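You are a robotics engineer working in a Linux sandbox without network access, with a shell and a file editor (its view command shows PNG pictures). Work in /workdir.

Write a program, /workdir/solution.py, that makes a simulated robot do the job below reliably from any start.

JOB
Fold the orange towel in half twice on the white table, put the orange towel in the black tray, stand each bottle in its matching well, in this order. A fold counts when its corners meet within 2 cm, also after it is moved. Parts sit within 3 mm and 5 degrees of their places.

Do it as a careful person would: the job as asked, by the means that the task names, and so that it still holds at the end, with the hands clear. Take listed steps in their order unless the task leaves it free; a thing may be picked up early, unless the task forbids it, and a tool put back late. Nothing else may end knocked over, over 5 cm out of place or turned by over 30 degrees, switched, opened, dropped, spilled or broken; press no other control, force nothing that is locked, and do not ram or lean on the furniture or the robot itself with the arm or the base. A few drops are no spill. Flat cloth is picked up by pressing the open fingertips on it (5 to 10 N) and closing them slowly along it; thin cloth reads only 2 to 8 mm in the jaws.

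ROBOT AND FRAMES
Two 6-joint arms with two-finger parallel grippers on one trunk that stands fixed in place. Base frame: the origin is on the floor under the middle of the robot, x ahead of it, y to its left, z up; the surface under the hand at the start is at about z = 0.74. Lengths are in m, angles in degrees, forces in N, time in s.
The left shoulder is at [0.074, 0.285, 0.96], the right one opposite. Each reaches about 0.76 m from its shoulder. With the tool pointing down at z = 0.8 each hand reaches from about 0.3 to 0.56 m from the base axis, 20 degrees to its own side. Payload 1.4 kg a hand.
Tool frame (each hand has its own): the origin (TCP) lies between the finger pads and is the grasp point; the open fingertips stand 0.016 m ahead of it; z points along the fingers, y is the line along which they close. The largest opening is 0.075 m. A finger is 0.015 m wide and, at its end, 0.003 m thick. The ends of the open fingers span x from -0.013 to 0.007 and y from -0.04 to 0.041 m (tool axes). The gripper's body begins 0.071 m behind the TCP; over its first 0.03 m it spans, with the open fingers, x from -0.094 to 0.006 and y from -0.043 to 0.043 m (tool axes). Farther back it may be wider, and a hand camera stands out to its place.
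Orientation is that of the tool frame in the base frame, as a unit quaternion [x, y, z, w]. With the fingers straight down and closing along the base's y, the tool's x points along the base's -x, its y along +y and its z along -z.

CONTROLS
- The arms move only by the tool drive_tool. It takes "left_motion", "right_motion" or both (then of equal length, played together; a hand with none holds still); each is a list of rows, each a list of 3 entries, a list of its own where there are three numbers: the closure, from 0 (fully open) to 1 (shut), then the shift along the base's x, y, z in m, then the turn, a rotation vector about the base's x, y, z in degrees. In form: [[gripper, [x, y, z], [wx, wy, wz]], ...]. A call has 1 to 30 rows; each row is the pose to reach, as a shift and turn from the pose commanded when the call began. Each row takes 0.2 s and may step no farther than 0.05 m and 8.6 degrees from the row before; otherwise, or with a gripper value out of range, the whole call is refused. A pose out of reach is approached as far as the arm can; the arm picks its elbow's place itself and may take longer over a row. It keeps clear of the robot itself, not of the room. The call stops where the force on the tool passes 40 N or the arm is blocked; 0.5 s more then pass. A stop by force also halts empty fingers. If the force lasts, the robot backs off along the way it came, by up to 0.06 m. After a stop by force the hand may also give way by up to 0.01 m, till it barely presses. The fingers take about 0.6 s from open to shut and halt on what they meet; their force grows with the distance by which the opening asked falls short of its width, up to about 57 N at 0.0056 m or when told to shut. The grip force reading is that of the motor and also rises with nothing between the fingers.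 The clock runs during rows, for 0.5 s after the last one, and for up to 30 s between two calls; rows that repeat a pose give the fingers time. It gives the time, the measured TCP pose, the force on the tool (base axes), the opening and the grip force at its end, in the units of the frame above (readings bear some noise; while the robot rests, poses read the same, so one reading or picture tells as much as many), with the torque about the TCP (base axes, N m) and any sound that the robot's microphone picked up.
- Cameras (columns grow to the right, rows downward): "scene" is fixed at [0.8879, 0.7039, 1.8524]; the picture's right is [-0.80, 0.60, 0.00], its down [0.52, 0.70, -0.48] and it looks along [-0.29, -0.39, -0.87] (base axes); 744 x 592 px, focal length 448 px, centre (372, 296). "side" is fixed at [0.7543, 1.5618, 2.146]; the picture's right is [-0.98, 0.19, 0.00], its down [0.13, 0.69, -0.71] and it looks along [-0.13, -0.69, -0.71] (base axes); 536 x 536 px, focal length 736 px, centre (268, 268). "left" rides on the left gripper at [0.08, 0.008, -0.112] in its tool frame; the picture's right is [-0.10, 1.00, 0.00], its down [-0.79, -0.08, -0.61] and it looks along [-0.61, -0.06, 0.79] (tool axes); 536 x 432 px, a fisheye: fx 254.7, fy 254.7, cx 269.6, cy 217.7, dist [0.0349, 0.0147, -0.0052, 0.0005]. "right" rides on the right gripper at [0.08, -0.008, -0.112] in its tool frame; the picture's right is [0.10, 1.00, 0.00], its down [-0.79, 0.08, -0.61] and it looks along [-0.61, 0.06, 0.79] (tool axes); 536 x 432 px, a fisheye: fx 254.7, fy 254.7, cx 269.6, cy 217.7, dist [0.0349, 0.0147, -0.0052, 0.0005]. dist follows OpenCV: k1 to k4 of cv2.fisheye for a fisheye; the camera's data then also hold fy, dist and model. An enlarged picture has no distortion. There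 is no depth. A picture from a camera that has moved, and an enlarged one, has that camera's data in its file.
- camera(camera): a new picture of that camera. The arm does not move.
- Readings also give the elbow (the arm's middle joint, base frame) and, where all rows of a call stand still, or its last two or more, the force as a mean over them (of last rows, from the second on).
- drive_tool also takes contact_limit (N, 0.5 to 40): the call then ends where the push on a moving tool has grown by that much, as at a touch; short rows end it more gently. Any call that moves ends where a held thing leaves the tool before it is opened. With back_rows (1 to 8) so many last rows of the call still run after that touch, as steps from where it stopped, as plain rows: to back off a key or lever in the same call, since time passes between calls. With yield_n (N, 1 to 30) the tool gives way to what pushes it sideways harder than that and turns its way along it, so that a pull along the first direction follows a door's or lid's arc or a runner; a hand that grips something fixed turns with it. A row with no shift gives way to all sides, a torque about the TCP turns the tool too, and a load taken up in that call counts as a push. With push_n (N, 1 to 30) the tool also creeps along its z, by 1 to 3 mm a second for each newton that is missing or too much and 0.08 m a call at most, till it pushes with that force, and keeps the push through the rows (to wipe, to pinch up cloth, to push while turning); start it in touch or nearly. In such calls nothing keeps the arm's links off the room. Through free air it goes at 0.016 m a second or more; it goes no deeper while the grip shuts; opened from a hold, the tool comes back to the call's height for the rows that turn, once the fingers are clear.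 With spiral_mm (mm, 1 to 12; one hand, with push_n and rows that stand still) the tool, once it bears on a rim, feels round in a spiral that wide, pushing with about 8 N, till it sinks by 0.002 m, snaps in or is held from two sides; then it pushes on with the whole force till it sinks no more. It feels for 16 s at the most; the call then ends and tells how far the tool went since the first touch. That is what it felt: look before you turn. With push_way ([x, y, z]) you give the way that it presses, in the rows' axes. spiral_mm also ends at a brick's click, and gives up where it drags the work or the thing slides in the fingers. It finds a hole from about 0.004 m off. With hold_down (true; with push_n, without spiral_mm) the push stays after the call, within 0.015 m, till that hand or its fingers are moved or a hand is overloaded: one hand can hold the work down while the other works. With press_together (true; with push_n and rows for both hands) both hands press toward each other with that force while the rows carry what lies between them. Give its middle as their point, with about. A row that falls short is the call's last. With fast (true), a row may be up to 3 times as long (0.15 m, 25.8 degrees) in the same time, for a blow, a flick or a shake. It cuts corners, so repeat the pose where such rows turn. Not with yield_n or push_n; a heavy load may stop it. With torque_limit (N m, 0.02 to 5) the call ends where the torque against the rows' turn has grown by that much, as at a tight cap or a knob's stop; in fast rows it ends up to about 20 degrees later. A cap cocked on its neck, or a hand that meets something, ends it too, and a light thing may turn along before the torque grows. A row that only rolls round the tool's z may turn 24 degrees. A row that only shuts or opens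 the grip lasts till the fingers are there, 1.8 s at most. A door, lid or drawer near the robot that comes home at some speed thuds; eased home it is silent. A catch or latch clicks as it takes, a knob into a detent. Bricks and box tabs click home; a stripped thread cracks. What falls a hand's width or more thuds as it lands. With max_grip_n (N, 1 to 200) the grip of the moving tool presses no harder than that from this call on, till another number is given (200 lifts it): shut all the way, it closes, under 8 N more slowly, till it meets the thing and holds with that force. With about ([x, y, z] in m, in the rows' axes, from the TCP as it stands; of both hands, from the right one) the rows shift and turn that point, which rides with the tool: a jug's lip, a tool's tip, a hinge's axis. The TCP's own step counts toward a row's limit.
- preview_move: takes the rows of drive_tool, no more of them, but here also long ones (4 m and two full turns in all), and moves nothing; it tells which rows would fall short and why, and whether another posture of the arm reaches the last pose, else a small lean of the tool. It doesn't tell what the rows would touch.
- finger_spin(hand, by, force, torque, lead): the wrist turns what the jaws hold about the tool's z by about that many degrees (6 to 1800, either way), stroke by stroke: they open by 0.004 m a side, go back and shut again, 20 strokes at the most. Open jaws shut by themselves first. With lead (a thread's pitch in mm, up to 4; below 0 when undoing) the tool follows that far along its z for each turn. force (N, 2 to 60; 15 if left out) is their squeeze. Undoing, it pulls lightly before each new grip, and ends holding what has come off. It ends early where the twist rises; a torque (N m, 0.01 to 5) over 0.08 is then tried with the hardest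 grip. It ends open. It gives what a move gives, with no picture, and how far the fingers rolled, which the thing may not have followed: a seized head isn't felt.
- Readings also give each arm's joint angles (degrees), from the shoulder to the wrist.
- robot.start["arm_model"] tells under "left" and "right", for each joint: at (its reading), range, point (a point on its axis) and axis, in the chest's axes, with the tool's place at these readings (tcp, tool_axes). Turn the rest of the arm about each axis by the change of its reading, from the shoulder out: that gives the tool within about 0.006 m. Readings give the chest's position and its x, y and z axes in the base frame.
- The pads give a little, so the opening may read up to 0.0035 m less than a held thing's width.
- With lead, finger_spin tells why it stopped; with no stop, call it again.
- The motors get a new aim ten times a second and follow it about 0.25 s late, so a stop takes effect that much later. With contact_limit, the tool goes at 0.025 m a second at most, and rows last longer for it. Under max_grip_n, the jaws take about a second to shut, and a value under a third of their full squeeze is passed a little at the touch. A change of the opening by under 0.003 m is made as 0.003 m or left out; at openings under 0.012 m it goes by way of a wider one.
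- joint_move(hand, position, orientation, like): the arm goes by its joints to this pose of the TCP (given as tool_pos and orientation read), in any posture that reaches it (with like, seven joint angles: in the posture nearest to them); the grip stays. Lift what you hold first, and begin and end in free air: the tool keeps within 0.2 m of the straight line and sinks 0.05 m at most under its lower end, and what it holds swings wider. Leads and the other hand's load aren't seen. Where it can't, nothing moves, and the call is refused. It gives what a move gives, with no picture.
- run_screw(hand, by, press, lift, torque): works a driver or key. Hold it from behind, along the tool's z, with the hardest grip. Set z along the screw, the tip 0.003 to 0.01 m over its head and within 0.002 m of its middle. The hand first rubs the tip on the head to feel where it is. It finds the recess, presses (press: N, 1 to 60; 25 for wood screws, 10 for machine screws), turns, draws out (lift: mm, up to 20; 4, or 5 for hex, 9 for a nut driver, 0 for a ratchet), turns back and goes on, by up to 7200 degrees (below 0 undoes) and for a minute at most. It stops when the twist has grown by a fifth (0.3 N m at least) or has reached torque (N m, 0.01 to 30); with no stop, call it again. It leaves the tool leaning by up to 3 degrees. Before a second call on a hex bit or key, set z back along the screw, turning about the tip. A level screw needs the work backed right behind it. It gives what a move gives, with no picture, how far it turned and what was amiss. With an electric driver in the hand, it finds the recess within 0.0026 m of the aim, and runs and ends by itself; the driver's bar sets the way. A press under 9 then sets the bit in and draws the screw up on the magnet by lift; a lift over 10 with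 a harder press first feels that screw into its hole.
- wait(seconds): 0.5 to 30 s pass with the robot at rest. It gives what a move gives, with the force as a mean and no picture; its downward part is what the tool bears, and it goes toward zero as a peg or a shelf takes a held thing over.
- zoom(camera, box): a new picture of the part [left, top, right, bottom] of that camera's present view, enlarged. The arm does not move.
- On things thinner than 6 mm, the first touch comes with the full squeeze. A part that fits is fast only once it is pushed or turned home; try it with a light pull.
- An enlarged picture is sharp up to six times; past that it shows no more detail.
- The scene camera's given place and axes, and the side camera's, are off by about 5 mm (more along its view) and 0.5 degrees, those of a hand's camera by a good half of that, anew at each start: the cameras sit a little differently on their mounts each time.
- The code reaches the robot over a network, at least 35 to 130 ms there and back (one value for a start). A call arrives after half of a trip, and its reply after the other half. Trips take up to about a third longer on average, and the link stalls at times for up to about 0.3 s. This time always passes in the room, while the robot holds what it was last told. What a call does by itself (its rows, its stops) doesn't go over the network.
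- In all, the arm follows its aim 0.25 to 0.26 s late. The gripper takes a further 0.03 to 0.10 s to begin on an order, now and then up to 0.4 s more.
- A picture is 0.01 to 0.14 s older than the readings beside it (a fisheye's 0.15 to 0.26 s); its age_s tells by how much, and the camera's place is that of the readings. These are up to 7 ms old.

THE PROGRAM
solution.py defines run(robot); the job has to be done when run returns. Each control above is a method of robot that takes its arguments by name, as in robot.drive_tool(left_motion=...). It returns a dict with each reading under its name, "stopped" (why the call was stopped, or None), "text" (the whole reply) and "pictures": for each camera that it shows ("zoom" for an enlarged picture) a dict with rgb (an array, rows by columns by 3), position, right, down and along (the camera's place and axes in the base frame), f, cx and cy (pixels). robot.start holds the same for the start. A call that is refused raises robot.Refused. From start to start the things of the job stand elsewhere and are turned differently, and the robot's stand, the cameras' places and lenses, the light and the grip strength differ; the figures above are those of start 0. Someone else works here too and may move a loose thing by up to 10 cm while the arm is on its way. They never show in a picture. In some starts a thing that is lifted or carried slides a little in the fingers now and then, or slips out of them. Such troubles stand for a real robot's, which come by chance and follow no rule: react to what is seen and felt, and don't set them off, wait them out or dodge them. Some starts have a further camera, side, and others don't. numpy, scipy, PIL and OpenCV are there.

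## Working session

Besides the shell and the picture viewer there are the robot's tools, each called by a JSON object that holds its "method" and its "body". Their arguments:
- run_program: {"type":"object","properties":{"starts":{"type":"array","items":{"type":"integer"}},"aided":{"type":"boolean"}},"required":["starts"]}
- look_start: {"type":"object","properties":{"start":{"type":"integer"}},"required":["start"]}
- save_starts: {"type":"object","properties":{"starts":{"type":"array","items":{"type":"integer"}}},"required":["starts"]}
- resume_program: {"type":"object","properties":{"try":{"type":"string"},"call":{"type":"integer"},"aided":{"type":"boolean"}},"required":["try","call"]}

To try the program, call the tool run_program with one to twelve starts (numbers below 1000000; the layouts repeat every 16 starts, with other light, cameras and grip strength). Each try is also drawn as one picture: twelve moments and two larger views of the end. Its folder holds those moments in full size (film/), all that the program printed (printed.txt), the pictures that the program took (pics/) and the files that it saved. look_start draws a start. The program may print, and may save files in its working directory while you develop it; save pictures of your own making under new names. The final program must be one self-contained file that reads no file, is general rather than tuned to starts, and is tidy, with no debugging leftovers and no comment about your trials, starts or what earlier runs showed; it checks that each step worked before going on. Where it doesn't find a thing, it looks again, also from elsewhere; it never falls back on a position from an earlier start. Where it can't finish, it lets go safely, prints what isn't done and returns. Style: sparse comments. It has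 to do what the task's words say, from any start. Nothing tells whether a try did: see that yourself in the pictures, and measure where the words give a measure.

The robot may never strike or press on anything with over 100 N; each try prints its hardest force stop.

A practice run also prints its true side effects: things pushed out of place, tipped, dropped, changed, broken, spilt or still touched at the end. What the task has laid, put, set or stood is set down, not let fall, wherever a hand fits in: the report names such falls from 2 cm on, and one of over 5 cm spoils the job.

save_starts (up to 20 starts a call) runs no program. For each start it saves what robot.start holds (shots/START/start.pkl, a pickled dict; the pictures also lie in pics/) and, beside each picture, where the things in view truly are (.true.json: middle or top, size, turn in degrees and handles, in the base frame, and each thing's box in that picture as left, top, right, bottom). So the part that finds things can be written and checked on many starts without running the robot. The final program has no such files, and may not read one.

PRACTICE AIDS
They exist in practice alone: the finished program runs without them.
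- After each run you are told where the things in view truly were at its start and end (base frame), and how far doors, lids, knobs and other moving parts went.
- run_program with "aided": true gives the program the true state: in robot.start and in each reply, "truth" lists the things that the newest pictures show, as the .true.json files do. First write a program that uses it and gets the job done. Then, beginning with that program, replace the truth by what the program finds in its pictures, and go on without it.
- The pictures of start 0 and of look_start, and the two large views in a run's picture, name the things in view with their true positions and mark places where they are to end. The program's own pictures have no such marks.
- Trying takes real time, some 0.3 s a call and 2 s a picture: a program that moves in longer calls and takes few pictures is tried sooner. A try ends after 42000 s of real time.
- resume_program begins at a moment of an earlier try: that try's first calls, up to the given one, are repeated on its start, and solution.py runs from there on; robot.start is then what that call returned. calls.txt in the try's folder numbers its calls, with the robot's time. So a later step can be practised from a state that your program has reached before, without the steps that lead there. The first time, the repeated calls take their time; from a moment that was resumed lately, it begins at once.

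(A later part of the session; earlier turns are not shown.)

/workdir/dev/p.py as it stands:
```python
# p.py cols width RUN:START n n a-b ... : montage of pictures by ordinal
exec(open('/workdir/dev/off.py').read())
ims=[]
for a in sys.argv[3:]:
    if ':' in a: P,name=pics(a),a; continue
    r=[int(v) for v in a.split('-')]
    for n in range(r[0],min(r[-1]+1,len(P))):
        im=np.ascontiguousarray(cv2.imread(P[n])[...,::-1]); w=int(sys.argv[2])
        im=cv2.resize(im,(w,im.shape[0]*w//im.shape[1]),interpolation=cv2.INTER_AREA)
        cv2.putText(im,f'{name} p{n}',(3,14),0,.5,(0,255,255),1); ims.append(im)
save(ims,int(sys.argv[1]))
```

```bash
cd /workdir && cat src/d_arm.py
```

```text
class Kinematics:
    """Closed-form reach of one arm, with lengths taken from the arm model."""

    def __init__(self, model, chest):
        p, axes = np.array(model['point']), np.array(model['axis'])
        self.base, self.height = p[0][:2] + chest[:2], p[1][2] + chest[2]
        self.offset = dist(p[1][:2], p[0][:2])
        self.upper, self.fore = dist(p[3], p[1]), dist(p[4], p[3])
        self.kink = model['at'][3] - math.degrees(math.acos(unit(p[3] - p[1]) @ unit(p[4] - p[3])))
        centre = p[6] + axes[6] * ((p[5] - p[6]) @ axes[6])
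        self.wrist = dist(centre, p[4])
        self.centre = np.array(model['tool_axes']) @ (centre - np.array(model['tcp']))

    def angles(self, pos, rot):
        """The six joints' angles for a pose, in radians, and how far the arm could still stretch."""
        w = pos + rot @ self.centre
        slew = math.atan2(w[1] - self.base[1], w[0] - self.base[0])
        c, s = math.cos(slew), math.sin(slew)
        x, y, z = (np.array([[c, s, 0], [-s, c, 0], [0, 0, 1]]) @ rot).T
        pitch = math.atan2(z[0], z[2]) % (2 * math.pi)
        out = math.hypot(w[0] - self.base[0], w[1] - self.base[1]) - self.offset - self.wrist * math.sin(pitch)
        up = w[2] - self.height - self.wrist * math.cos(pitch)
        span = math.hypot(out, up)
        bend = math.acos(max(-1, min(1, (span ** 2 - self.upper ** 2 - self.fore ** 2) / (2 * self.upper * self.fore))))
        shoulder = math.atan2(out, up) - math.atan2(self.fore * math.sin(bend), self.upper + self.fore * math.cos(bend))
        roll = -math.atan2(*(v[0] * math.cos(pitch) - v[2] * math.sin(pitch) for v in (y, x)))
        side = -math.atan2(z[1], math.hypot(z[0], z[2]))
        return np.array([slew, shoulder, bend, pitch - shoulder - bend, side, roll]), self.upper + self.fore - span

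    def pose(self, angles):
        links, slopes = np.array([self.upper, self.fore, self.wrist]), np.cumsum(angles[1:4])
        slew = cv2.Rodrigues(UP * angles[0])[0]
        rot = slew
        for axis in ([0, slopes[2], 0.0], [angles[4], 0, 0.0], [0.0, 0, angles[5]]):
            rot = rot @ cv2.Rodrigues(np.array(axis))[0]
        w = slew @ [self.offset + links @ np.sin(slopes), 0, self.height + links @ np.cos(slopes)]
        return w + [*self.base, 0] - rot @ self.centre, rot

    def offset_pose(self, pos, rot, offsets):
        """The pose that results when the joints stand off by so much."""
        angles = self.angles(pos, rot)[0]
        moved, turned = self.pose(angles + offsets)
        return pos + moved - self.pose(angles)[0], turned

    def margin(self, pos, rot, offsets):
        """Room left to the nearest limit, in degrees or, for the stretch, millimetres."""
        angles, stretch = self.angles(pos, rot)
        slew, shoulder, bend, wrist, side, roll = np.degrees(angles - offsets)
        return min(1000 * stretch, 170 - bend - self.kink, 88 - abs(wrist - self.kink), 88 - abs(side), 124 - abs(roll),
                   118 - shoulder, shoulder + 60, 120 - abs(slew))


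def between(a, b, t):
    """A pose between two; the hand turns about the vertical the way that faces away from the robot."""
    first, last = (Rot.from_matrix(pose[1] @ DOWN_POSE).as_euler('YXZ') for pose in (a, b))
    if angle(a[1], b[1]) < 60:
        rot = Rot.from_rotvec(Rot.from_matrix(b[1] @ a[1].T).as_rotvec() * t).as_matrix() @ a[1]
    else:
        rot = Rot.from_euler('YXZ', first + (last - first) * t).as_matrix() @ DOWN_POSE
    return a[0] + (b[0] - a[0]) * t, rot


class Arm:
    """One arm: keeps the commanded pose, turns paths into rows and looks through the hand's camera."""

    def __init__(self, rig, hand):
        self.rig, self.hand = rig, hand
        start = rig.robot.start
        self.kin = Kinematics(start['arm_model'][hand], np.array(start['chest position']))
        self.white, self.floor = balance(start['pictures'][hand]['rgb']), TABLE
        self.offsets, self.mount, self.calibrated = np.zeros(6), np.zeros(3), 0.85
        self.aim, self.aim_rot, self.grip = self.pos, self.rot, closure(self.width)

    def true(self, pos, rot, sign=1):
        """A pose as read with the joints' offsets taken out or, with sign -1, the other way round."""
        return self.kin.offset_pose(pos, rot, sign * self.offsets)

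    def correct(self, offsets):
        aim = self.true(self.aim, self.aim_rot, -1)
        self.offsets = offsets
        self.aim, self.aim_rot = self.true(*aim)

    def margin(self, pos, rot):
        return self.kin.margin(pos, rot, self.offsets)

    @property
    def read(self):
        last = self.rig.last
        return np.array(last[self.hand + '_tool_pos'], float), Rot.from_quat(last[self.hand + '_orientation']).as_matrix()

    @property
    def pos(self):
        return self.true(*self.read)[0]

    @property
    def rot(self):
        return self.true(*self.read)[1]

    @property
    def width(self):
        return float(self.rig.last[self.hand + '_width'])

    @property
    def force(self):
        return np.array(self.rig.last[self.hand + '_contact_force'], float)

    @property
    def tips(self):
        return self.pos + self.rot @ TIPS

    @property
    def lowest(self):
        return self.tips[2] - abs(self.rot[2, 1]) * self.width / 2

    def radial(self, point):
        return heading(point[:2] - self.kin.base)

    def eased(self, point, rot, need=16, about=TIPS):
        """The pose that puts a point of the tool here, leaned no more than the reach asks for."""
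        best = (-1e9, None)
        for deg in sorted(range(-30, 80, 2), key=abs):
            lean = leaning(self.radial(point), deg) @ rot
            pos = point - lean @ about
            best = max(best, (self.margin(pos, lean) - 0.02 * abs(deg), (pos, lean)), key=lambda b: b[0])
            if best[0] > need:
                break
        return best[1]

    def steps(self, path, step=0.04, count=None):
        """Poses one row apart along a path of (position, rotation)."""
        poses, a = [], (self.aim, self.aim_rot)
        for b in path:
            n = count or max(1, math.ceil(dist(a[0], b[0]) / step - 1e-6), math.ceil(angle(a[1], b[1]) / 7.4))
            while True:
                leg = [between(a, b, i / n) for i in range(n + 1)]
                if max(angle(u[1], v[1]) for u, v in zip(leg, leg[1:])) <= 7.5:
                    break
                n += 1
            poses, a = poses + leg[1:], b
        return poses

    def rows(self, poses):
        origin, turned = self.true(self.aim, self.aim_rot, -1)
        return [[self.grip, (pos - origin).tolist(), Rot.from_matrix(rot @ turned.T).as_rotvec(degrees=True).tolist()]
                for pos, rot in (self.true(*pose, -1) for pose in poses)]

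    def follow(self, path, step=0.04, **options):
        return self.rig.play({self: self.steps(path, step)}, **options)

    def shift(self, by, step=0.02, **options):
        return self.follow([(self.aim + by, self.aim_rot)], step, **options)

    def nudge(self, by, turned=np.eye(3), rise=0.02):
        """Corrects the pose by coming at it anew from above and from one side, so that the joints' friction always acts alike."""
        aim, rot = self.aim + by, turned @ self.aim_rot
        out = at(aim[:2] - self.kin.base, 0)
        aside = 0.01 * (np.cross(UP, out) - out)
        return self.follow([(aim + UP * rise + aside, rot), (aim + UP * rise * 0.6, rot), (aim, rot)], 0.012)

    def travel(self, pos, rot, width=None):
        """Goes to a pose by way of a height that is clear of all things."""
        if width is not None:
            self.grip = closure(width)
        a, b = (self.aim, self.aim_rot), (pos, rot)
        if dist(a[0][:2], b[0][:2]) > 0.03 or angle(a[1], b[1]) > 25:
            corners = [a] + [(at(p, max(p[2], TABLE + 0.17 + 0.06 * abs(r[2, 0]))), r) for p, r in (a, b)] + [b]
        else:
            corners = [a, b]
        path = []
        for u, v in zip(corners, corners[1:]):
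            n = math.ceil(max(dist(u[0], v[0]) / 0.04, angle(u[1], v[1]) / 6.5) - 1e-3)
            path += [self.eased(*between(u, v, (i + 1) / n), 10, np.zeros(3)) for i in range(n)]
        return self.follow(path[:-1] + [b], 0.044)

    def open(self, width, rows=2, **options):
        self.grip = closure(width)
        return self.rig.play({self: [(self.aim, self.aim_rot)] * rows}, **options)

    def look(self, box=None, rest=True):
        if rest:
            self.rig.wait()
        robot = self.rig.robot
        pic = robot.zoom(camera=self.hand, box=box)['pictures']['zoom'] if box else robot.camera(camera=self.hand)['pictures'][self.hand]
        view, (pos, rot) = View(pic, self.white), self.read
        view.pos, view.rot = self.pos + self.rot @ ((view.pos - pos) @ rot + self.mount), self.rot @ rot.T @ view.rot
        if not box and self.width > 0.055 and self.calibrated < 0.95:
            self.calibrate(view)
        hide_hand(view, self.pos, self.rot, self.width)
        hide_plate(view)
        return view

    @staticmethod
    def coverage(points, pos, rot):
        """The share of these points that the camera sees past the fingers from a pose."""
        rays = unit((points - pos) @ rot - CAMERA)
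        ahead = np.degrees(np.arctan2(-rays[:, 0], rays[:, 2]))
        return (ramp(ahead, -10, -4) * ramp(ahead, np.where(np.abs(rays[:, 1]) < 0.17, 48, 32), 26) * (np.abs(rays[:, 1]) < 0.7)).mean()

    def overlook(self, points):
        """Looks at these points from where the camera best takes them in."""
        middle, best = points.mean(0), (-1e9, None)
        for back, z, tilt, spin in itertools.product(np.arange(-0.06, 0.31, 0.03), np.arange(0.93, 1.14, 0.025),
                                                     range(0, 46, 5), (0, -30, 30)):
            out = self.radial(middle)
            pos, rot = at(middle[:2] - back * way(out), z), leaning(out, tilt) @ tool_rot(out + spin)
            if pos[0] < 0.2 or self.margin(pos, rot) < 12:
                continue
            eye = pos + rot @ CAMERA - middle
            slant = math.degrees(math.acos(unit(eye)[2]))
            score = self.coverage(points, pos, rot) - 0.003 * slant - 0.2 * np.linalg.norm(eye) - 0.0003 * abs(spin)
            best = max(best, (score, (pos, rot)), key=lambda b: b[0])
        self.travel(*best[1], MAX_OPEN)
        return self.look()

    def vantages(self, points, count):
        """Poses that all have these points in view and differ as much as they can."""
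        draws, poses = np.random.default_rng(0).uniform(-1, 1, (3000, 6)), []
        for x, y, z, spin, ahead, aside in draws:
            pos = at(points.mean(0)[:2] + [0.17 * x - 0.05, 0.28 * y], 1.01 + 0.08 * z)
            out = self.radial(pos)
            rot = leaning(out, 20 + 25 * ahead) @ leaning(out + 90, 25 * aside) @ tool_rot(out + 70 * spin)
            if pos[0] > 0.23 and self.margin(pos, rot) > 14:
                poses.append((self.coverage(points, pos, rot), pos, rot))
        poses = [pose[1:] for pose in sorted(poses, key=lambda pose: -pose[0])[:40]]
        angles = np.array([self.kin.angles(*pose)[0] for pose in poses]) * [1, 1, 1, 1, 1, 0.3]
        chosen = [0]
        while len(chosen) < count:
            chosen.append(np.linalg.norm(angles[:, None] - angles[chosen], axis=-1).min(1).argmax())
        return [poses[i] for i in chosen]

    def calibrate(self, view):
        """Measures how the camera sits on its mount from the outline of the open fingers."""
        corners = np.array([[-0.0186, 0.0228], [0.0022, 0.0043], [0.0019, 0.0014], [-0.0074, 0.0013], [-0.0327, 0.0062]])
        edge = np.concatenate([np.linspace(a, b, 4, endpoint=False) for a, b in zip(corners, corners[1:])])
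        edge, pos, rot = at(edge + [0, self.width / 2], TIPS[2]), self.pos, self.rot
        x, found = view.fit(lambda x: [(pos + (e + at(x, 0)) @ rot.T, 1) for e in (edge[::-1], edge * [1, -1, 1])], [0.003, 0.003])
        if found > self.calibrated:
            self.mount, self.calibrated = self.mount - at(x, 0), found
            view.pos = view.pos - rot @ at(x, 0)
            LOG('mount', self.hand, 1000 * self.mount, found)

    def park(self):
        side = math.copysign(1, self.kin.base[1])
        self.travel(*self.eased(np.array([0.28, 0.42 * side, 0.98]), tool_rot(20 * side)), MAX_OPEN)


class Rig:
    """Both arms and the latest readings."""

    def __init__(self, robot):
        self.robot, self.last = robot, robot.start
        self.left, self.right = Arm(self, 'left'), Arm(self, 'right')

    def play(self, plans, **options):
        """Runs poses on one or both arms; tells whether they got there."""
        n = max(len(poses) for poses in plans.values())
        for i in range(0, n, 30):
            parts = {arm: (poses + poses[-1:] * n)[i:min(n, i + 30)] for arm, poses in plans.items()}
            self.last = self.robot.drive_tool(**options, **{arm.hand + '_motion': arm.rows(poses) for arm, poses in parts.items()})
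            arrived, short = not self.last['stopped'], 'out of reach' in self.last['text']
            for arm, poses in parts.items():
                arm.aim, arm.aim_rot = poses[-1]
                astray = dist(arm.pos, arm.aim) > (0.012 if short else 0.045) or angle(arm.rot, arm.aim_rot) > (3 if short else 12)
                LOG('call', arm, astray)
                if astray or self.last['stopped']:
                    arm.aim, arm.aim_rot, arrived = arm.pos, arm.rot, False
            if not arrived:
                return False
        return True

    def together(self, paths, step=0.03, **options):
        """Moves both arms through paths of equally many legs, leg by leg in step."""
        plans, start = {arm: [] for arm in paths}, {arm: (arm.aim, arm.aim_rot) for arm in paths}
        for legs in zip(*paths.values()):
            n = max(len(arm.steps([leg], step)) for arm, leg in zip(paths, legs))
            for arm, leg in zip(paths, legs):
                plans[arm] += arm.steps([leg], count=n)
                arm.aim, arm.aim_rot = leg
        for arm in paths:
            arm.aim, arm.aim_rot = start[arm]
        return self.play(plans, **options)

    def wait(self):
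        self.last = self.robot.wait(seconds=0.5)
```

```bash
cd /workdir && cat src/e_cloth.py src/h_run.py dev/dbg2.py dev/x_new.py
```

```text
Corner = namedtuple('Corner', 'tip out clean opening')


class Shape:
    """The outline of the towel as it lies, running anticlockwise, and its corners."""
    STEP = 0.002

    def __init__(self, rim, hidden, area):
        self.rim, self.hidden, self.area = rim, hidden, area
        self.middle = (rim.min(0) + rim.max(0)) / 2
        self.corners = self._corners()

    @classmethod
    def find(cls, view, middle, half=0.42, z=TABLE + 0.005):
        cell = half / 220
        grid = at(lattice(middle[:2] - half, middle[:2] + half, cell), z)
        seen = (view.sample(view.clear, grid) > 0.5).astype(np.uint8)
        seen[[0, -1]], seen[:, [0, -1]] = 0, 0
        cloth = cv2.GaussianBlur(view.sample(view.tint('orange'), grid), (0, 0), 1.0) * seen > 0.5
        rims = cv2.findContours(cloth.astype(np.uint8), cv2.RETR_EXTERNAL, cv2.CHAIN_APPROX_NONE)[0]
        rim = max(rims, key=cv2.contourArea, default=None)
        if rim is None or cv2.contourArea(rim) < 400:
            return None
        cols, rows = rim[::-1, 0].T
        points, hidden = grid[rows, cols, :2], cv2.erode(seen, np.ones((5, 5), np.uint8))[rows, cols] == 0
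        points = (np.roll(points, 1, 0) + points + np.roll(points, -1, 0)) / 3
        run = np.concatenate([[0], np.cumsum(np.linalg.norm(np.diff(points, axis=0), axis=1))])
        even = np.stack([np.interp(np.arange(0, run[-1], cls.STEP), run, c) for c in (*points.T, hidden)], -1)
        return cls(even[:, :2], even[:, 2] > 0, cv2.contourArea(rim) * cell ** 2)

    def _corners(self):
        n = len(self.rim)
        back, ahead = (unit(np.roll(self.rim, k, 0) - self.rim) for k in (10, -10))
        bend = np.degrees(np.arctan2(back[:, 1] * ahead[:, 0] - back[:, 0] * ahead[:, 1], (back * ahead).sum(1))) % 360
        corners = []
        for i in np.flatnonzero((bend < 150) & (bend <= np.min([np.roll(bend, k) for k in range(-10, 11)], 0))):
            if self.hidden[np.arange(i - 6, i + 7) % n].any():
                continue
            arms, rough = [], 0.0
            for side in (-1, 1):
                index = (i + side * np.arange(3, 26)) % n
                points = self.rim[index[~self.hidden[index]]]
                arms.append(unit(points[len(points) // 2:].mean(0) - points[:len(points) // 2].mean(0)))
                rough = max(rough, np.abs((points - points.mean(0)) @ [-arms[-1][1], arms[-1][0]]).max())
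            opening = (heading(arms[0]) - heading(arms[1])) % 360
            clean = ramp(abs(opening - 88), 32, 10) * ramp(rough, 0.005, 0.0018)
            corners.append(Corner(self.rim[i], -way(heading(arms[1]) + opening / 2), float(clean), opening))
        return [corner for corner in corners if corner.opening < 160]

    def extreme(self, out):
        """The part of the outline that lies farthest in one direction, as a corner."""
        reach = np.where(self.hidden, -9, self.rim @ out)
        return Corner(self.rim[reach > reach.max() - 0.003].mean(0), out, 0.0, 180.0)

    def corner(self, toward):
        """What serves best as the corner that points about this way."""
        out = way(toward)
        return max(self.corners + [self.extreme(out)],
                   key=lambda c: c.clean + 0.4 * ramp(c.opening, 150, 100) + 0.8 * c.out @ out + 10 * c.tip @ out)

    def whole(self, corner, toward):
        """Whether a full side of the towel runs from this corner to another, about this way."""
        return any(c.clean > 0.3 and abs(dist(c.tip, corner.tip) - SIDE) < 0.02 and unit(c.tip - corner.tip) @ way(toward) > 0.94
                   for c in self.corners)

    def oblong(self):
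        """The corners of the least rectangle round it, near right, near left, far left, far right, and how full that is."""
        middle, size, spin = cv2.minAreaRect(self.rim.astype(np.float32))
        box = cv2.boxPoints((middle, size, spin)).astype(float)
        return np.array([box[(box @ way(out)).argmax()] for out in (225, 135, 45, 315)]), self.area / (size[0] * size[1])

    def strays(self, a, b):
        """How far the outline departs from the straight line, on its way from one point to another."""
        i, j = (np.linalg.norm(self.rim - p, axis=1).argmin() for p in (a, b))
        index = np.arange(i, i + (j - i) % len(self.rim) + 1) % len(self.rim)
        return np.abs((self.rim[index] - a) @ way(heading(b - a) + 90))[~self.hidden[index]].max(initial=0)


def tip_near(view, guess, out, z, radius=0.035):
    """The outermost bit of towel around a point, or None where the towel does not end there."""
    grid = lattice(guess - radius, guess + radius, 0.001)
    away = np.linalg.norm(grid - guess, axis=-1)
    cloth = (view.sample(view.tint('orange'), at(grid, z)) > 0.5) & (away < radius)
    count, labels, stats, _ = cv2.connectedComponentsWithStats(cv2.morphologyEx(cloth.astype(np.uint8), cv2.MORPH_OPEN, np.ones((3, 3), np.uint8)))
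    if count < 2 or stats[1:, cv2.CC_STAT_AREA].max() < 30:
        return None
    points = grid[labels == 1 + stats[1:, cv2.CC_STAT_AREA].argmax()]
    reach = points @ out
    tip = points[reach > reach.max() - 0.0012].mean(0)
    return tip if dist(tip, guess) < radius - 0.004 and view.sample(view.clear, at([tip + 0.004 * out], z))[0] > 0.5 else None


def grip_rot(arm, point, yaw, slack=(0,), bank=np.eye(3)):
    """A turn of the hand that reaches the table here and closes about across yaw, or None."""
    best = (-1e9, None)
    for off, tilt in itertools.product(slack, range(-20, 43, 4)):
        rot = bank @ tool_rot(yaw + off, tilt)
        margin = min(arm.margin(at(point, z) - rot @ TIPS, rot) for z in (TABLE - 0.012, TABLE + 0.05))
        score = min(margin, 25) - 0.1 * abs(tilt) - 0.1 * abs(wrap(off, 180)) - 0.01 * abs(wrap(yaw + off - arm.radial(point)))
        best = max(best, (score, rot, margin), key=lambda b: b[0])
    return best[1] if best[2] > 14 else None


def scoop_rot(arm, point, inward, yaw, bank=25):
    """As grip_rot, banked so that the outer finger stands on the table and the inner one over the towel."""
    return grip_rot(arm, point, yaw, (0, -10, 10), leaning(heading(inward), bank))


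def pinch(arm, corner, offset, rot, width, within=0.004, depth=0.004):
    """Presses the open fingertips down at an offset from a corner of the towel and shuts them along the table.

    The corner is measured anew close by, unless it is too ragged for that (within is None).
    """
    if rot is None:
        raise Setback('the towel is out of reach')
    drop = abs(rot[2, 1]) * width / 2
    pose = lambda xy, z: (at(xy, z + drop) - rot @ TIPS, rot)
    arm.travel(*arm.eased(at(corner.tip + offset, TABLE + 0.1), rot), width)
    arm.follow([pose(corner.tip + offset, TABLE + 0.05)], 0.03)
    view = arm.look()
    tip = tip_near(view, corner.tip, corner.out, TABLE + depth, 0.045) if within else corner.tip
    if tip is None or view.sample(view.tint('orange'), at(tip - corner.out * np.array([[0.02], [0.04], [0.06]]), TABLE)).max() < 0.5:
        raise Setback('the towel is not where it was')
    LOG('hover', arm.hand, 1000 * (tip - corner.tip))
    give = float(np.clip(0.06 * dist(tip, arm.kin.base) ** 2, 0.005, 0.012))
    aim, deep = tip + offset + (arm.aim - arm.pos)[:2], TABLE - give - 0.002
    for attempt in range(4):
        arm.follow([pose(aim, deep + 0.04)], 0.02)
        arm.follow([pose(aim, deep)], 0.008)
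        view = arm.look() if within else None
        if abs(arm.lowest - TABLE) > 0.025:
            raise Setback('the hand did not get down to the table')
        arm.floor = arm.lowest
        seen = tip_near(view, tip, corner.out, arm.floor + depth, 0.03) if within else None
        tip = tip if seen is None else seen
        miss = tip + offset - arm.tips[:2]
        LOG('touch', arm.hand, 'floor', arm.floor, 'miss', 1000 * miss, seen is None, rig_force(arm))
        if attempt == 3 or np.linalg.norm(miss) < (within or 1) and arm.floor - deep > give / 2:
            break
        aim, deep = aim + miss, min(arm.floor - give, TABLE - give / 2)
        arm.shift(UP * (arm.floor + 0.025 - deep))
    if arm.force[2] > 13:
        deep = max(deep, arm.floor - 1.3 * give)
    for _ in range(3):
        if arm.force[2] > 8:
            break
        deep, before = deep - 0.004, arm.floor
        arm.follow([pose(aim, deep)])
        arm.floor = arm.lowest
        if before - arm.floor < 0.0015:
            break
    arm.grip = 1.0
    sinking = [pose(aim, deep - share * drop) for share in (0.1, 0.35, 0.6, 0.85, 1, 1, 1)]
    if not arm.rig.play({arm: sinking}, max_grip_n=40):
        arm.open(0.0, max_grip_n=40)
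    arm.follow([pose(aim, arm.floor + 0.025 - drop)], 0.02)
    LOG('held', arm.hand, arm.width)
    if arm.width < 0.001:
        raise Setback('the fingers did not catch the towel')
    return tip


def let_go(arm, width=0.04, back=np.zeros(2)):
    arm.open(width, max_grip_n=200)
    arm.shift(at(back, 0.015))
    arm.travel(*arm.eased(at(arm.tips, TABLE + 0.12), arm.aim_rot))


def find_tray(arm, known=None):
    """Looks for the tray where it was last seen, else all over the table."""
    middle = known.middle[:2] if known else np.array([0.4, -0.1])
    for shift in ([0, 0], [0, 0.06], [0.08, 0], [-0.08, 0], [0, -0.1], [0.1, 0.1], [-0.08, 0.1]):
        view = arm.overlook(at(middle + shift + box_rim(TRAY_HALF + (0 if known else 0.03), 3), TABLE + RIM / 2))
        tray = Tray.find(view, known and known.colours)
        if tray:
            return Tray(at(tray.middle, TABLE + RIM), heading(tray.rot[:, 0]), tray.colours)
    raise Setback('the tray is not to be seen')


def true_arms(rig):
    """Finds the offsets of both arms' joints from several views of the tray, and gives the tray."""
    arms, sights = [rig.right, rig.left], []
    rig.left.park()
    tray = find_tray(rig.right)

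    def misfit(x):
        level, rows = turn(UP, x[14]), [x[:12] / 0.03, x[14:] / 2]
        for i, read, middle, rot in sights:
            pos, turned = arms[i].kin.offset_pose(*read, x[6 * i:6 * i + 6])
            rows += [(pos + turned @ middle - at(x[12:14], TABLE + RIM)) / 0.003,
                     cv2.Rodrigues(turned @ rot @ level.T)[0].ravel() / [0.01, 0.01, 0.005]]
        return np.concatenate(rows)

    x = np.concatenate([np.zeros(12), tray.middle[:2], [0.0]])
    for i, arm in enumerate(arms):
        for pose in arm.vantages(at(tray.middle[:2] + box_rim(TRAY_HALF, 3), TABLE + RIM), 5):
            arm.travel(*pose, MAX_OPEN)
            seen = Tray.find(arm.look(), tray.colours)
            LOG('tray', arm.hand, seen and 1000 * seen.middle, seen and Rot.from_matrix(seen.rot).as_rotvec(degrees=True))
            if seen:
                sights.append((i, arm.read, (seen.middle - arm.pos) @ arm.rot, arm.rot.T @ seen.rot))
                x = least_squares(misfit, x, loss='soft_l1', f_scale=2).x
                arm.correct(x[6 * i:6 * i + 6])
        arm.park()
    rig.right.correct(x[:6])
    tray = Tray(at(x[12:14], TABLE + RIM), x[14], tray.colours)
    LOG('offsets', np.degrees(x[:6]), np.degrees(x[6:12]), 1000 * x[12:14], x[14], np.abs(misfit(x)).mean())
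    LOG('keep', rig, tray)
    return tray


def run(robot):
    rig = Rig(robot)
    job = TowelJob(rig, true_arms(rig))
    job.fold_across()
    LOG('stage', 'fold2')
    job.fold_along()
    LOG('stage', 'stow')
    job.stow()


import os, pickle, traceback
np.set_printoptions(precision=4, suppress=True, linewidth=200)
_log = open('log.txt', 'a', buffering=1)
_state = {'t': 0, 'calls': 0, 'pic': 0, 'marks': []}


def rig_force(arm):
    return arm.rig.last[arm.hand + '_contact_force']


def stack(C):
    M = (1000 * C).round().astype(int)
    if max(dist(p, q) for p in C for q in C) < 0.1:
        M = M[np.argsort(M[:, 2])]
        return ('ALL', round(1000 * max(dist(p[:2], q[:2]) for p in C for q in C)), M[0].tolist(), (M[1:] - M[0]).tolist())
    M = M[np.argsort(M[:, 1])]
    out = []
    for pair in (M[:2], M[2:]):
        pair = pair[np.argsort(pair[:, 2])]
        out += [pair[0].tolist(), (pair[1] - pair[0]).tolist()]
    return out


NAMES = {'green': 'wax', 'yellow': 'compound', 'blue': 'sealant', 'red': 'polish', 'white': 'glaze'}


def true_of(name):
    return next((t for t in _state.get('all', []) if t['name'] == name and 'centre' in t), None)


def _fmt(a):
    if isinstance(a, Bottle):
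        t = true_of(NAMES[a.colour] + ' bottle')
        return f'foot {_fmt(1000 * a.foot)} err {t and _fmt(1000 * (a.point(a.height / 2) - t["centre"]))}'
    if isinstance(a, (float, np.floating)):
        return f'{a:.4f}'
    if isinstance(a, np.ndarray) and a.size and np.abs(a).max() > 1.5:
        return str(a.round(1))
    if isinstance(a, (list, tuple)):
        return '(' + ' '.join(_fmt(b) for b in a) + ')'
    return str(a)


def LOG(tag, *a):
    if tag == 'call':
        arm, astray = a
        known = ('time', 'left_', 'right_', 'chest', 'left joints', 'right joints', 'stops so far')
        ex = ' | '.join(l for l in arm.rig.last['text'].split('\n') if not l.startswith(known))
        if not (ex or astray):
            return
        a = (arm.hand, 'astray' if astray else '', 1000 * (arm.pos - arm.aim), round(angle(arm.rot, arm.aim_rot), 1), ex[:160])
    if tag in ('shape', 'pull'):
        _state['marks'].append((_state['pic'], tag, (a[0].rim, a[0].hidden, [tuple(c) for c in a[0].corners]) if tag == 'shape' else (a[0][1], tuple(a[0][2]), a[0][3])))
        pickle.dump(_state['marks'], open('marks.pkl', 'wb'))
        a = (a[0].area / SIDE ** 2, a[0].hidden.mean(), _state.get('towel')) if tag == 'shape' else (a[0][0], a[0][1], a[0][2].tip, a[0][2].clean, a[0][3])
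    if tag == 'keep':
        rig, tray = a
        pickle.dump(({x.hand: (x.offsets, x.mount) for x in (rig.left, rig.right)}, vars(tray)), open(f'/workdir/dev/starts/{start_no()}_cal.pkl', 'wb'))
        return
    if tag == 'snap':
        if not _state.get('aided'):
            return
        rig, P, half = a
        if 'scene' not in _state:
            _state['scene'] = View(rig.robot.start['pictures']['scene'], 255.0)
        v = _state['scene']
        c, h = v.project(P), half * v.f / ((P - v.pos) @ v.rot[:, 2])
        H, W = v.rgb.shape[:2]
        rig.robot.zoom(camera='scene', box=[int(max(0, c[0] - h * W / H)), int(max(0, c[1] - h)), int(min(W, c[0] + h * W / H)), int(min(H, c[1] + h))])
        C = _state.get('corners')
        a = () if C is None else stack(C)
    if tag == 'stub':
        arm, out = a
        seen = tip_near(arm.look(), arm.tips[:2], out, arm.tips[2] + 0.003, 0.04)
        C = _state['corners']
        a = (arm.hand, None if seen is None else 1000 * (seen - arm.tips[:2]), 1000 * (C[np.linalg.norm(C - arm.tips, axis=1).argmin()] - arm.tips))
    if tag == 'landed':
        for arm in (a[0].left, a[0].right)[:3 - len(a)]:
            arm.look([120, 0, 420, 242])
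        a = [round(arm.lowest - arm.floor, 4) for arm in (a[0].left, a[0].right)]
    if tag == 'sight':
        b, t = true_of(NAMES[a[-1]] + ' bottle'), true_of('black tray')
        if b and t:
            well = np.array(t['centre']) + turn(UP, t['yaw'] + 90) @ [(a[-2] - 2) * WELL_PITCH, WELL_ROW, 0.015]
            a = (*a[:-2], 'true', 1000 * (well - at(b['centre'], b['foot_top_z'][0])), b['tilt'])
    if tag == 'placed':
        b, t = true_of(NAMES[a[1]] + ' bottle'), true_of('black tray')
        a = (a[1], b and (b['centre'], b['tilt']), t and (t['centre'], t['yaw']))
    if tag == 'truth':
        a = (*a, _state.get('towel'))
    print(f"[{_state['calls']} p{_state['pic']}]", tag, *map(_fmt, a), file=_log)


class Proxy:
    def __init__(self, robot):
        self._r, self.Refused = robot, robot.Refused
        self.start = robot.start
        _state['aided'] = 'truth' in self.start
        if self.start['time'] > 0.1:
            self.start.update(robot.wait(seconds=0.5))
            _state['aided'] = True
            self.start.update(pickle.load(open(f'/workdir/dev/starts/{start_no()}.pkl', 'rb')))
        else:
            os.makedirs('/workdir/dev/starts', exist_ok=True)
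            pickle.dump({k: self.start[k] for k in ('arm_model', 'pictures')}, open(f'/workdir/dev/starts/{start_no()}.pkl', 'wb'))

    def __getattr__(self, name):
        def call(**k):
            r = getattr(self._r, name)(**k)
            _state['calls'] += 1
            _state['t'] = r.get('time', _state['t'])
            if name in ('camera', 'zoom'):
                _state['pic'] += 1
                _state['all'] = r.get('truth', [])
                for t in r.get('truth', []):
                    if t['name'] == 'orange towel' and 'own_corners' in t:
                        _state['corners'] = np.array(t['own_corners'])
                        _state['towel'] = (1000 * _state['corners'][:, :2]).round().astype(int).tolist(), t['lies_open']
            return r
        return call


def start_no():
    return int(os.getcwd().split('start')[-1].split('_')[0])


def resumed(robot):
    rig = Rig(robot)
    arms, tray = pickle.load(open(f'/workdir/dev/starts/{start_no()}_cal.pkl', 'rb'))
    for arm in (rig.left, rig.right):
        arm.offsets, arm.mount = arms[arm.hand]
        arm.aim, arm.aim_rot = arm.pos, arm.rot
    t = Tray(tray['middle'], 0)
    vars(t).update(tray)
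    return rig, t


_run = run


def run(robot):
    try:
        globals().get('stage', _run)(Proxy(robot))
        LOG('end', _state['t'])
    except Exception:
        LOG('crash', traceback.format_exc())


def ridge(arm, target, rot, width, locate=None, within=0.003, force=8):
    drop = abs(rot[2, 1]) * width / 2
    pose = lambda xy, z: (at(xy, z + drop) - rot @ TIPS, rot)
    arm.travel(*arm.eased(at(target, TABLE + 0.1), rot), width)
    arm.follow([pose(target, TABLE + 0.05)], 0.03)
    if locate:
        seen = locate(arm.look(), TABLE)
        LOG('hover', arm.hand, None if seen is None else 1000 * (seen - target))
        target = target if seen is None else seen
    give = float(np.clip(0.06 * dist(target, arm.kin.base) ** 2, 0.005, 0.012))
    aim, deep = target + (arm.aim - arm.pos)[:2], TABLE - give
    for attempt in range(4):
        arm.follow([pose(aim, deep + 0.04)], 0.02)
        arm.follow([pose(aim, deep)], 0.008)
        arm.floor = arm.lowest - 0.004
        seen = locate(arm.look(), arm.floor) if locate else None
        target = target if seen is None else seen
        miss = target - arm.tips[:2]
        LOG('touch', arm.hand, 'floor', arm.floor, 'miss', 1000 * miss, seen is None, rig_force(arm))
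        if attempt == 3 or np.linalg.norm(miss) < within and arm.lowest - deep > give / 2:
            break
        aim, deep = aim + miss, min(arm.lowest - give, TABLE - give / 2)
        arm.shift(UP * (arm.lowest + 0.025 - deep))
    for _ in range(3):
        if arm.force[2] > force:
            break
        deep, before = deep - 0.004, arm.lowest
        arm.follow([pose(aim, deep)])
        if before - arm.lowest < 0.0015:
            break
    tips = arm.tips
    arm.grip = 1.0
    arm.rig.play({arm: [pose(aim, deep - share * drop) for share in (0.1, 0.35, 0.6, 0.85, 1, 1, 1)]}, max_grip_n=40)
    LOG('closed', 1000 * (arm.tips - tips))
    arm.follow([pose(aim, arm.floor + 0.02 - drop)], 0.02)
    LOG('held', arm.hand, arm.width)
    return target


def snap(rig, xy, z=0.77, half=0.2):
    LOG('snap', rig, at(xy, z), half)
```

```bash
cd /workdir && cat src/f_towel.py
```

```text
ASKEW = (0, -8, 8, -16, 16)
INSET = 0.013
REACH = 0.07


def carry(rig, paths, step):
    rig.together(paths, step)
    if any(arm.width < 0.001 for arm in paths):
        raise Setback('the towel left the fingers')
    if rig.last['stopped']:
        raise Setback('the arms were stopped')


class HeldEdge:
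    """An edge of the towel, pinched by the tips of its two corners."""

    def __init__(self, rig, right, left):
        self.rig, self.sign = rig, {rig.right: 1, rig.left: -1}
        across, middle = heading(left.tip - right.tip), (left.tip + right.tip) / 2
        self.half, self.turns, self.shift = min(dist(left.tip, right.tip), SIDE) / 2 - 0.002, {}, {}
        rig.left.travel(*rig.left.eased(at(left.tip, TABLE + 0.15), tool_rot(across - 135)))
        for (arm, sign), corner in zip(self.sign.items(), (right, left)):
            inward = across - 90 + 45 * sign
            rot = grip_rot(arm, corner.tip, inward, ASKEW)
            self.shift[arm] = pinch(arm, corner, INSET * way(inward), rot, 0.055, 0.003) - corner.tip
            self.turns[arm] = turn(UP, -across) @ rot
        self.move([self.poses(middle + [0.04, 0], 0.9, across)])

    def pose(self, arm, tip, z, across):
        point = at(tip + INSET * way(across - 90 + 45 * self.sign[arm]), z)
        return arm.eased(point, turn(UP, across) @ self.turns[arm])

    def poses(self, middle, z, across=90):
        return {arm: self.pose(arm, middle - sign * self.half * way(across) + self.shift[arm], z, across) for arm, sign in self.sign.items()}

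    def move(self, legs, step=0.03):
        carry(self.rig, {arm: [leg[arm] for leg in legs] for arm in self.sign}, step)

    def trail(self, low):
        """Lifts the towel clear and draws its free end over the table, which leaves that end flat and straight."""
        x, y = low + [0, SIDE / 2]
        self.move([self.poses([x + 0.03, y], 1.02), self.poses([max(x - 0.09, 0.23), y], 1.115)])
        self.rig.wait()
        LOG('snap', self.rig, at([x, y], 0.95), 0.28)
        self.move([self.poses([x + ahead, y], z) for ahead, z in ((-0.045, 1.04), (0.01, 1.0), (0.11, 1.0), (0.16, 0.92))])

    def lower_corners(self, low):
        """The free corners as each hand sees its own, and the heading of their edge; None if they lie badly."""
        middle, lower = low + [0, SIDE / 2], {}
        self.move([self.poses(middle + [0.12, 0], 0.89), self.poses(middle + [0.05, 0], 0.86)])
        for arm, sign in self.sign.items():
            guess, out = middle - sign * SIDE / 2 * way(90) + self.shift[arm], way(180 + 45 * sign)
            shape = Shape.find(arm.look(), guess, 0.15, arm.floor + 0.004)
            good = [c.tip for c in (shape.corners if shape else []) if c.clean > 0.4 and c.out @ out > 0.9 and dist(c.tip, guess) < 0.07]
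            LOG('lower', arm.hand, guess, shape and [(c.tip, c.clean) for c in shape.corners])
            if not good:
                return None
            lower[arm] = max(good, key=lambda tip: tip @ out)
        edge = sum(sign * (self.shift[arm] - lower[arm]) for arm, sign in self.sign.items())
        LOG('edge', np.linalg.norm(edge), heading(edge))
        return (lower, heading(edge)) if abs(np.linalg.norm(edge) - SIDE) < 0.025 and abs(heading(edge) - 90) < 9 else None

    def land(self, lower, across):
        """Sets the held corners down on the free ones."""
        sag = {arm: np.zeros(3) for arm in lower}

        def over(short, height):
            return {arm: self.pose(arm, tip + short * way(across - 90) + sag[arm][:2], arm.floor + height + sag[arm][2], across)
                    for arm, tip in lower.items()}

        self.move([over(0.045, 0.09), over(0.02, 0.04)], 0.02)
        for arm, sign in self.sign.items():
            seen = tip_near(arm.look(), lower[arm], way(across + 90 + 45 * sign), arm.floor + 0.004)
            LOG('lower', arm.hand, None if seen is None else 1000 * (seen - lower[arm]))
            lower[arm], sag[arm] = lower[arm] if seen is None else seen, arm.aim - arm.pos
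        self.move([over(0.003, 0.025)], 0.01)
        self.release(over(0.0, 0.011))

    def release(self, poses):
        self.move([poses], 0.02)
        LOG('landed', self.rig)
        LOG('snap', self.rig, at((self.rig.left.tips + self.rig.right.tips) / 2 + [0.08, 0, 0], 0.77), 0.22)
        for arm in poses:
            arm.grip = closure(0.05)
        self.rig.play({arm: [pose] * 2 for arm, pose in poses.items()}, max_grip_n=200)
        self.rig.together({arm: [(pos + 0.04 * UP, rot), arm.eased(pos + 0.13 * UP, rot)] for arm, (pos, rot) in poses.items()}, 0.02)
        LOG('snap', self.rig, at((self.rig.left.tips + self.rig.right.tips) / 2 + [0.08, 0, 0], 0.77), 0.22)
        self.rig.right.park()


class TowelJob:
    """Spreads the towel beside the tray, folds it twice and lays it in the tray."""

    def __init__(self, rig, tray):
        self.rig, self.tray = rig, tray
        self.brink = tray.middle[0] - TRAY_HALF[0] - 0.01
        self.low = np.array([max(self.brink + 0.04, 0.31), tray.middle[1] + TRAY_HALF[1] + 0.055])
        self.middle = self.low + SIDE / 2

    def survey(self, half=0.2):
        """Looks at the towel from above; again if it was seen only in part or at a slant, or not at all."""
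        shape, points = None, self.middle + box_rim(np.array([half, half]), 3)
        for shift in ([0, 0], [0.15, 0], [0, 0.2], [0, -0.25], [0.2, 0.2]):
            view, first = self.rig.left.overlook(at(points, TABLE)), shape is None
            shape = Shape.find(view, points.mean(0)) or shape
            if shape is None:
                points = self.low + SIDE / 2 + shift + box_rim(np.array([0.2, 0.2]), 3)
            elif first and (shape.hidden.mean() > 0.15 or shape.hidden[shape.rim[:, 0] < shape.middle[0]].any()
                            or shape.area < 0.065 and dist(view.pos[:2], shape.middle) > 0.16):
                points = (shape.rim + unit(shape.rim - shape.middle) * (0.06 * shape.hidden[:, None] + 0.01))[::15]
            else:
                break
        if shape is None:
            raise Setback('the towel is not to be seen')
        self.middle = shape.middle
        LOG('shape', shape)
        return shape

    def near_edge(self, shape):
        """Two neighbouring corners, right and left, that the hands can take."""
        for right, left in itertools.permutations([c for c in shape.corners if c.clean > 0.3], 2):
            across = heading(left.tip - right.tip)
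            if (abs(dist(left.tip, right.tip) - SIDE) < 0.03 and abs(wrap(across - 90)) < 25 and shape.strays(left.tip, right.tip) < 0.025
                    and abs(wrap(heading(right.out) - across - 135)) < 22 and abs(wrap(heading(left.out) - across - 45)) < 22
                    and min(right.tip[0], left.tip[0]) > max(self.brink + 0.005, 0.25) and right.tip[1] > self.low[1] - 0.04
                    and grip_rot(self.rig.right, right.tip, across - 45, ASKEW) is not None
                    and grip_rot(self.rig.left, left.tip, across - 135, ASKEW) is not None):
                return right, left
        return None

    def tip_rot(self, corner):
        return grip_rot(self.rig.left, corner.tip, heading(corner.out), [a + b for a in (0, 180) for b in range(-45, 46, 15)])

    def next_pull(self, shape, last):
        """The corner to drag next and where to; dragging unfurls whatever trails behind."""
        corners = {name: shape.corner(out) for name, out in (('NR', 225), ('NL', 135), ('FL', 45), ('FR', 315))}
        corners['L'] = shape.extreme(way(90))
        square = {'NR': [0, 0], 'NL': [0, SIDE], 'FL': [SIDE, SIDE], 'FR': [SIDE, 0]}
        wide = {'NR': [0, 0], 'NL': [0.02, 0.51], 'FL': [0.36, 0.5], 'FR': [SIDE + 0.03, -0.02], 'L': [0.28, 0.52]}
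        if last is None and shape.area < 0.5 * SIDE ** 2:
            wishes = [('L', wide, 0.1)]
        elif corners['NR'].clean < 0.3:
            wishes = [('FL', wide, 0.09), ('NR', wide, 0.05)]
        elif corners['NL'].clean < 0.3:
            wishes = [('NR', wide, 0.14), ('FR', wide, 0.11), ('NL', wide, 0.06)]
        else:
            wishes = [(name, square, least) for least in (0.1, 0.05, 0.025) for name in square]
        base = self.rig.left.kin.base
        for name, goals, least in wishes + [(name, wide, 0.04) for name in ('FL', 'FR', 'NR', 'NL', 'L')]:
            corner, goal = corners[name], self.low + goals[name]
            goal = base + unit(goal - base) * min(dist(goal, base), 0.68)
            if (name != last and dist(goal, corner.tip) > least and unit(goal - corner.tip) @ corner.out > -0.2
                    and corner.tip[0] > max(self.brink, 0.22) and self.tip_rot(corner) is not None):
                LOG('pull', (0.0, name, corner, goal))
                return name, corner, goal
        return 'C', Corner(shape.middle, way(0), 0.0, 180.0), self.low + SIDE / 2

    def drag(self, corner, goal, misses):
        arm, rot = self.rig.left, self.tip_rot(corner)
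        inset, within = (0.015, 0.007) if corner.clean > 0.6 and not misses else (0.03 + 0.01 * min(misses, 3), None)
        tip = pinch(arm, corner, -corner.out * inset, rot, 0.06 if within else 0.07, within)
        yaw = heading(-rot[:, 0])
        spin = np.clip(wrap(heading(goal - self.low - SIDE / 2) - heading(corner.out)), -45, 45)
        spin = wrap(np.clip(wrap(yaw + spin - arm.radial(goal)), -90, 90) + arm.radial(goal) - yaw)
        start, end = arm.tips[:2], goal - way(heading(corner.out) + spin) * inset
        path = [arm.eased(at(start + (end - start) * t, arm.floor + 0.03), turn(UP, spin * t) @ rot) for t in (0.25, 0.5, 0.75, 1)]
        arm.follow(path + [arm.eased(at(end, arm.floor + 0.012), path[-1][1])], 0.03)
        let_go(arm)

    def spread(self):
        last, misses = None, 0
        for _ in range(16):
            shape = self.survey(0.21 if last else 0.15)
            edge = self.near_edge(shape)
            if edge:
                return shape, edge
            name, corner, goal = self.next_pull(shape, last)
            try:
                self.drag(corner, goal, misses)
                last, misses = name, 0
            except Setback as setback:
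                LOG('setback', setback)
                let_go(self.rig.left)
                last, misses = name if misses else last, misses + 1
        raise Setback('the towel would not lie flat')

    def fold_across(self):
        """Hangs the towel from its near edge, lays half of it down and brings the held edge onto the other."""
        shape, (right, left) = self.spread()
        LOG('stage', 'fold1')
        ahead = heading(left.tip - right.tip) - 90
        if not (shape.whole(right, ahead) and shape.whole(left, ahead)):
            LOG('relay')
            edge = HeldEdge(self.rig, right, left)
            edge.trail(self.low)
            edge.release(edge.poses(self.low + [0.19, SIDE / 2], TABLE + 0.03))
            self.middle = self.low + [0.1, SIDE / 2]
            corners = self.near_edge(self.survey())
            if corners is None:
                raise Setback('the towel did not lie down straight')
            right, left = corners
        edge = HeldEdge(self.rig, right, left)
        for _ in range(3):
            edge.trail(self.low)
            lower = edge.lower_corners(self.low)
            if lower:
                edge.land(*lower)
                self.middle = self.low + [SIDE / 4, SIDE / 2]
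                return
        raise Setback('the towel did not lie down straight')

    def measure(self, length, half):
        """The towel's corners if it lies as a rectangle of this length across and half a side deep."""
        shape = self.survey(half)
        box, full = shape.oblong()
        size = dist(box[0], box[1]), dist(box[0], box[3])
        LOG('oblong', size, full, heading(box[1] - box[0]))
        LOG('snap', self.rig, at(shape.middle, 0.75), length * 0.65)
        if abs(size[0] - length) > 0.04 or abs(size[1] - SIDE / 2) > 0.035 or full < 0.8:
            raise Setback('the fold came out crooked')
        across = unit(box[1] - box[0])
        inward = way(heading(across) - 90)
        return shape.extreme(unit(-inward - across)), shape.extreme(unit(across - inward)), across, inward

    def fold_along(self):
        """Takes the left end of the strip and turns it over onto the right end."""
        arm = self.rig.left
        right, left, across, inward = self.measure(SIDE, 0.16)
        yaw, offset = heading(inward), REACH * inward - 0.012 * across
        pinch(arm, left, offset, scoop_rot(arm, left.tip + offset, -across, yaw), 0.06, depth=0.007)
        start, end = arm.tips[:2], right.tip + REACH * inward
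        LOG('snap', self.rig, at(start, 0.77), 0.12)

        def pose(share, height, lean):
            return arm.eased(at(start + (end - start) * share, arm.floor + height), leaning(yaw + 90, lean) @ tool_rot(yaw))

        arc = [(0.12, 0.08, -15), (0.32, 0.12, 0), (0.53, 0.12, 15), (0.73, 0.1, 30), (0.9, 0.065, 45)]
        carry(self.rig, {arm: [pose(*leg) for leg in arc]}, 0.03)
        seen = tip_near(arm.look(), right.tip, right.out, arm.floor + 0.007)
        LOG('lower', None if seen is None else 1000 * (seen - right.tip))
        end = (right.tip if seen is None else seen) + REACH * inward + (arm.aim - arm.pos)[:2]
        carry(self.rig, {arm: [pose(1.0, 0.03, 45)]}, 0.02)
        LOG('landed', self.rig, 'left')
        LOG('snap', self.rig, at(end + across * 0.07, 0.77), 0.14)
        arm.open(0.03, max_grip_n=200)
        arm.follow([pose(1.1, 0.06, 45), pose(1.0, 0.16, 15)], 0.02)
        self.middle = end + across * SIDE / 4

    def stow(self):
        """Lifts the folded towel by its open end and lays it in the tray, moving towards that end."""
        arm = self.rig.right
        corner, _, across, inward = self.measure(SIDE / 2, 0.11)
        self.rig.left.park()
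        offset = 0.08 * inward + 0.02 * across
        rot = scoop_rot(arm, corner.tip + offset, across, heading(inward), 22)
        pinch(arm, corner, offset, rot, 0.072, depth=0.012)
        start, bay, into = arm.tips[:2], self.tray.place(-0.01, BAY + 0.005)[:2], self.tray.rot[:2, 1]

        def pose(origin, toward, ahead, height, bank):
            turned = leaning(heading(toward), bank - 22) @ turn(UP, heading(toward) - heading(across)) @ rot
            return arm.eased(at(origin + ahead * toward, arm.floor + height), turned)

        carry(self.rig, {arm: [pose(start, across, *leg) for leg in ((0.03, 0.12, 22), (0.08, 0.2, 15), (0.07, 0.25, 15))]}, 0.03)
        LOG('snap', self.rig, at(start, 0.88), 0.2)
        carry(self.rig, {arm: [pose(bay, into, 0.085, 0.25, 10)]}, 0.03)
        legs = [(0.085, 0.2, 10), (0.05, 0.16, 15), (-0.01, 0.11, 18), (-0.055, 0.05, 18), (-0.065, 0.021, 18)]
        carry(self.rig, {arm: [pose(bay, into, *leg) for leg in legs]}, 0.02)
        LOG('snap', self.rig, at(bay, 0.77), 0.18)
        arm.open(0.035, max_grip_n=200)
        arm.follow([pose(bay, into, -0.078, 0.04, 15), pose(bay, into, -0.07, 0.14, 10)], 0.02)
        arm.overlook(at(bay + box_rim(np.array([0.11, 0.11]), 2), TABLE))
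        LOG('snap', self.rig, at(bay, 0.76), 0.16)
```

```bash
cd /workdir && python3 dev/p.py 3 500 048:11 5 8-12; cat runs/048_start11/log.txt | cut -c1-200
```

```text
[3 p1] mount left [-5.4  1.   0. ] 0.8667
[3 p1] shape 0.9290 0.0000 (((362 521) (349 166) (692 143) (719 492)) 0.9700)
[8 p2] mount right [-3.6 -2.   0. ] 0.8667
[8 p2] hover right [2.3 8.3]
[12 p3] touch right floor 0.7477 miss [-2.3 -6.6] False (0.1000 -0.8000 6.6000)
[17 p4] touch right floor 0.7478 miss [1.3733 0.381 ] False (-1.4000 -2.1000 5.6000)
[20 p4] held right 0.0025
[26 p6] hover left [-8.7 -0.3]
[30 p7] touch left floor 0.7422 miss [-1.  -2.6] False (-2.1000 -0.5000 8.3000)
[32 p7] held left 0.0027
[37 p9] snap (348 140 754) (-36 -7 348) (343 492 759) (-18 -8 358)
[37 p9] hands [ 331.1  478.2 1116.9] [ 331.4  150.5 1107.7] 0.0027 0.0025
[39 p10] snap (352 129 746) (165 5 170) (355 485 743) (180 -6 181)
[41 p11] snap (351 129 748) (43 6 48) (360 485 743) (46 -6 49)
[45 p13] end 341.6000
```

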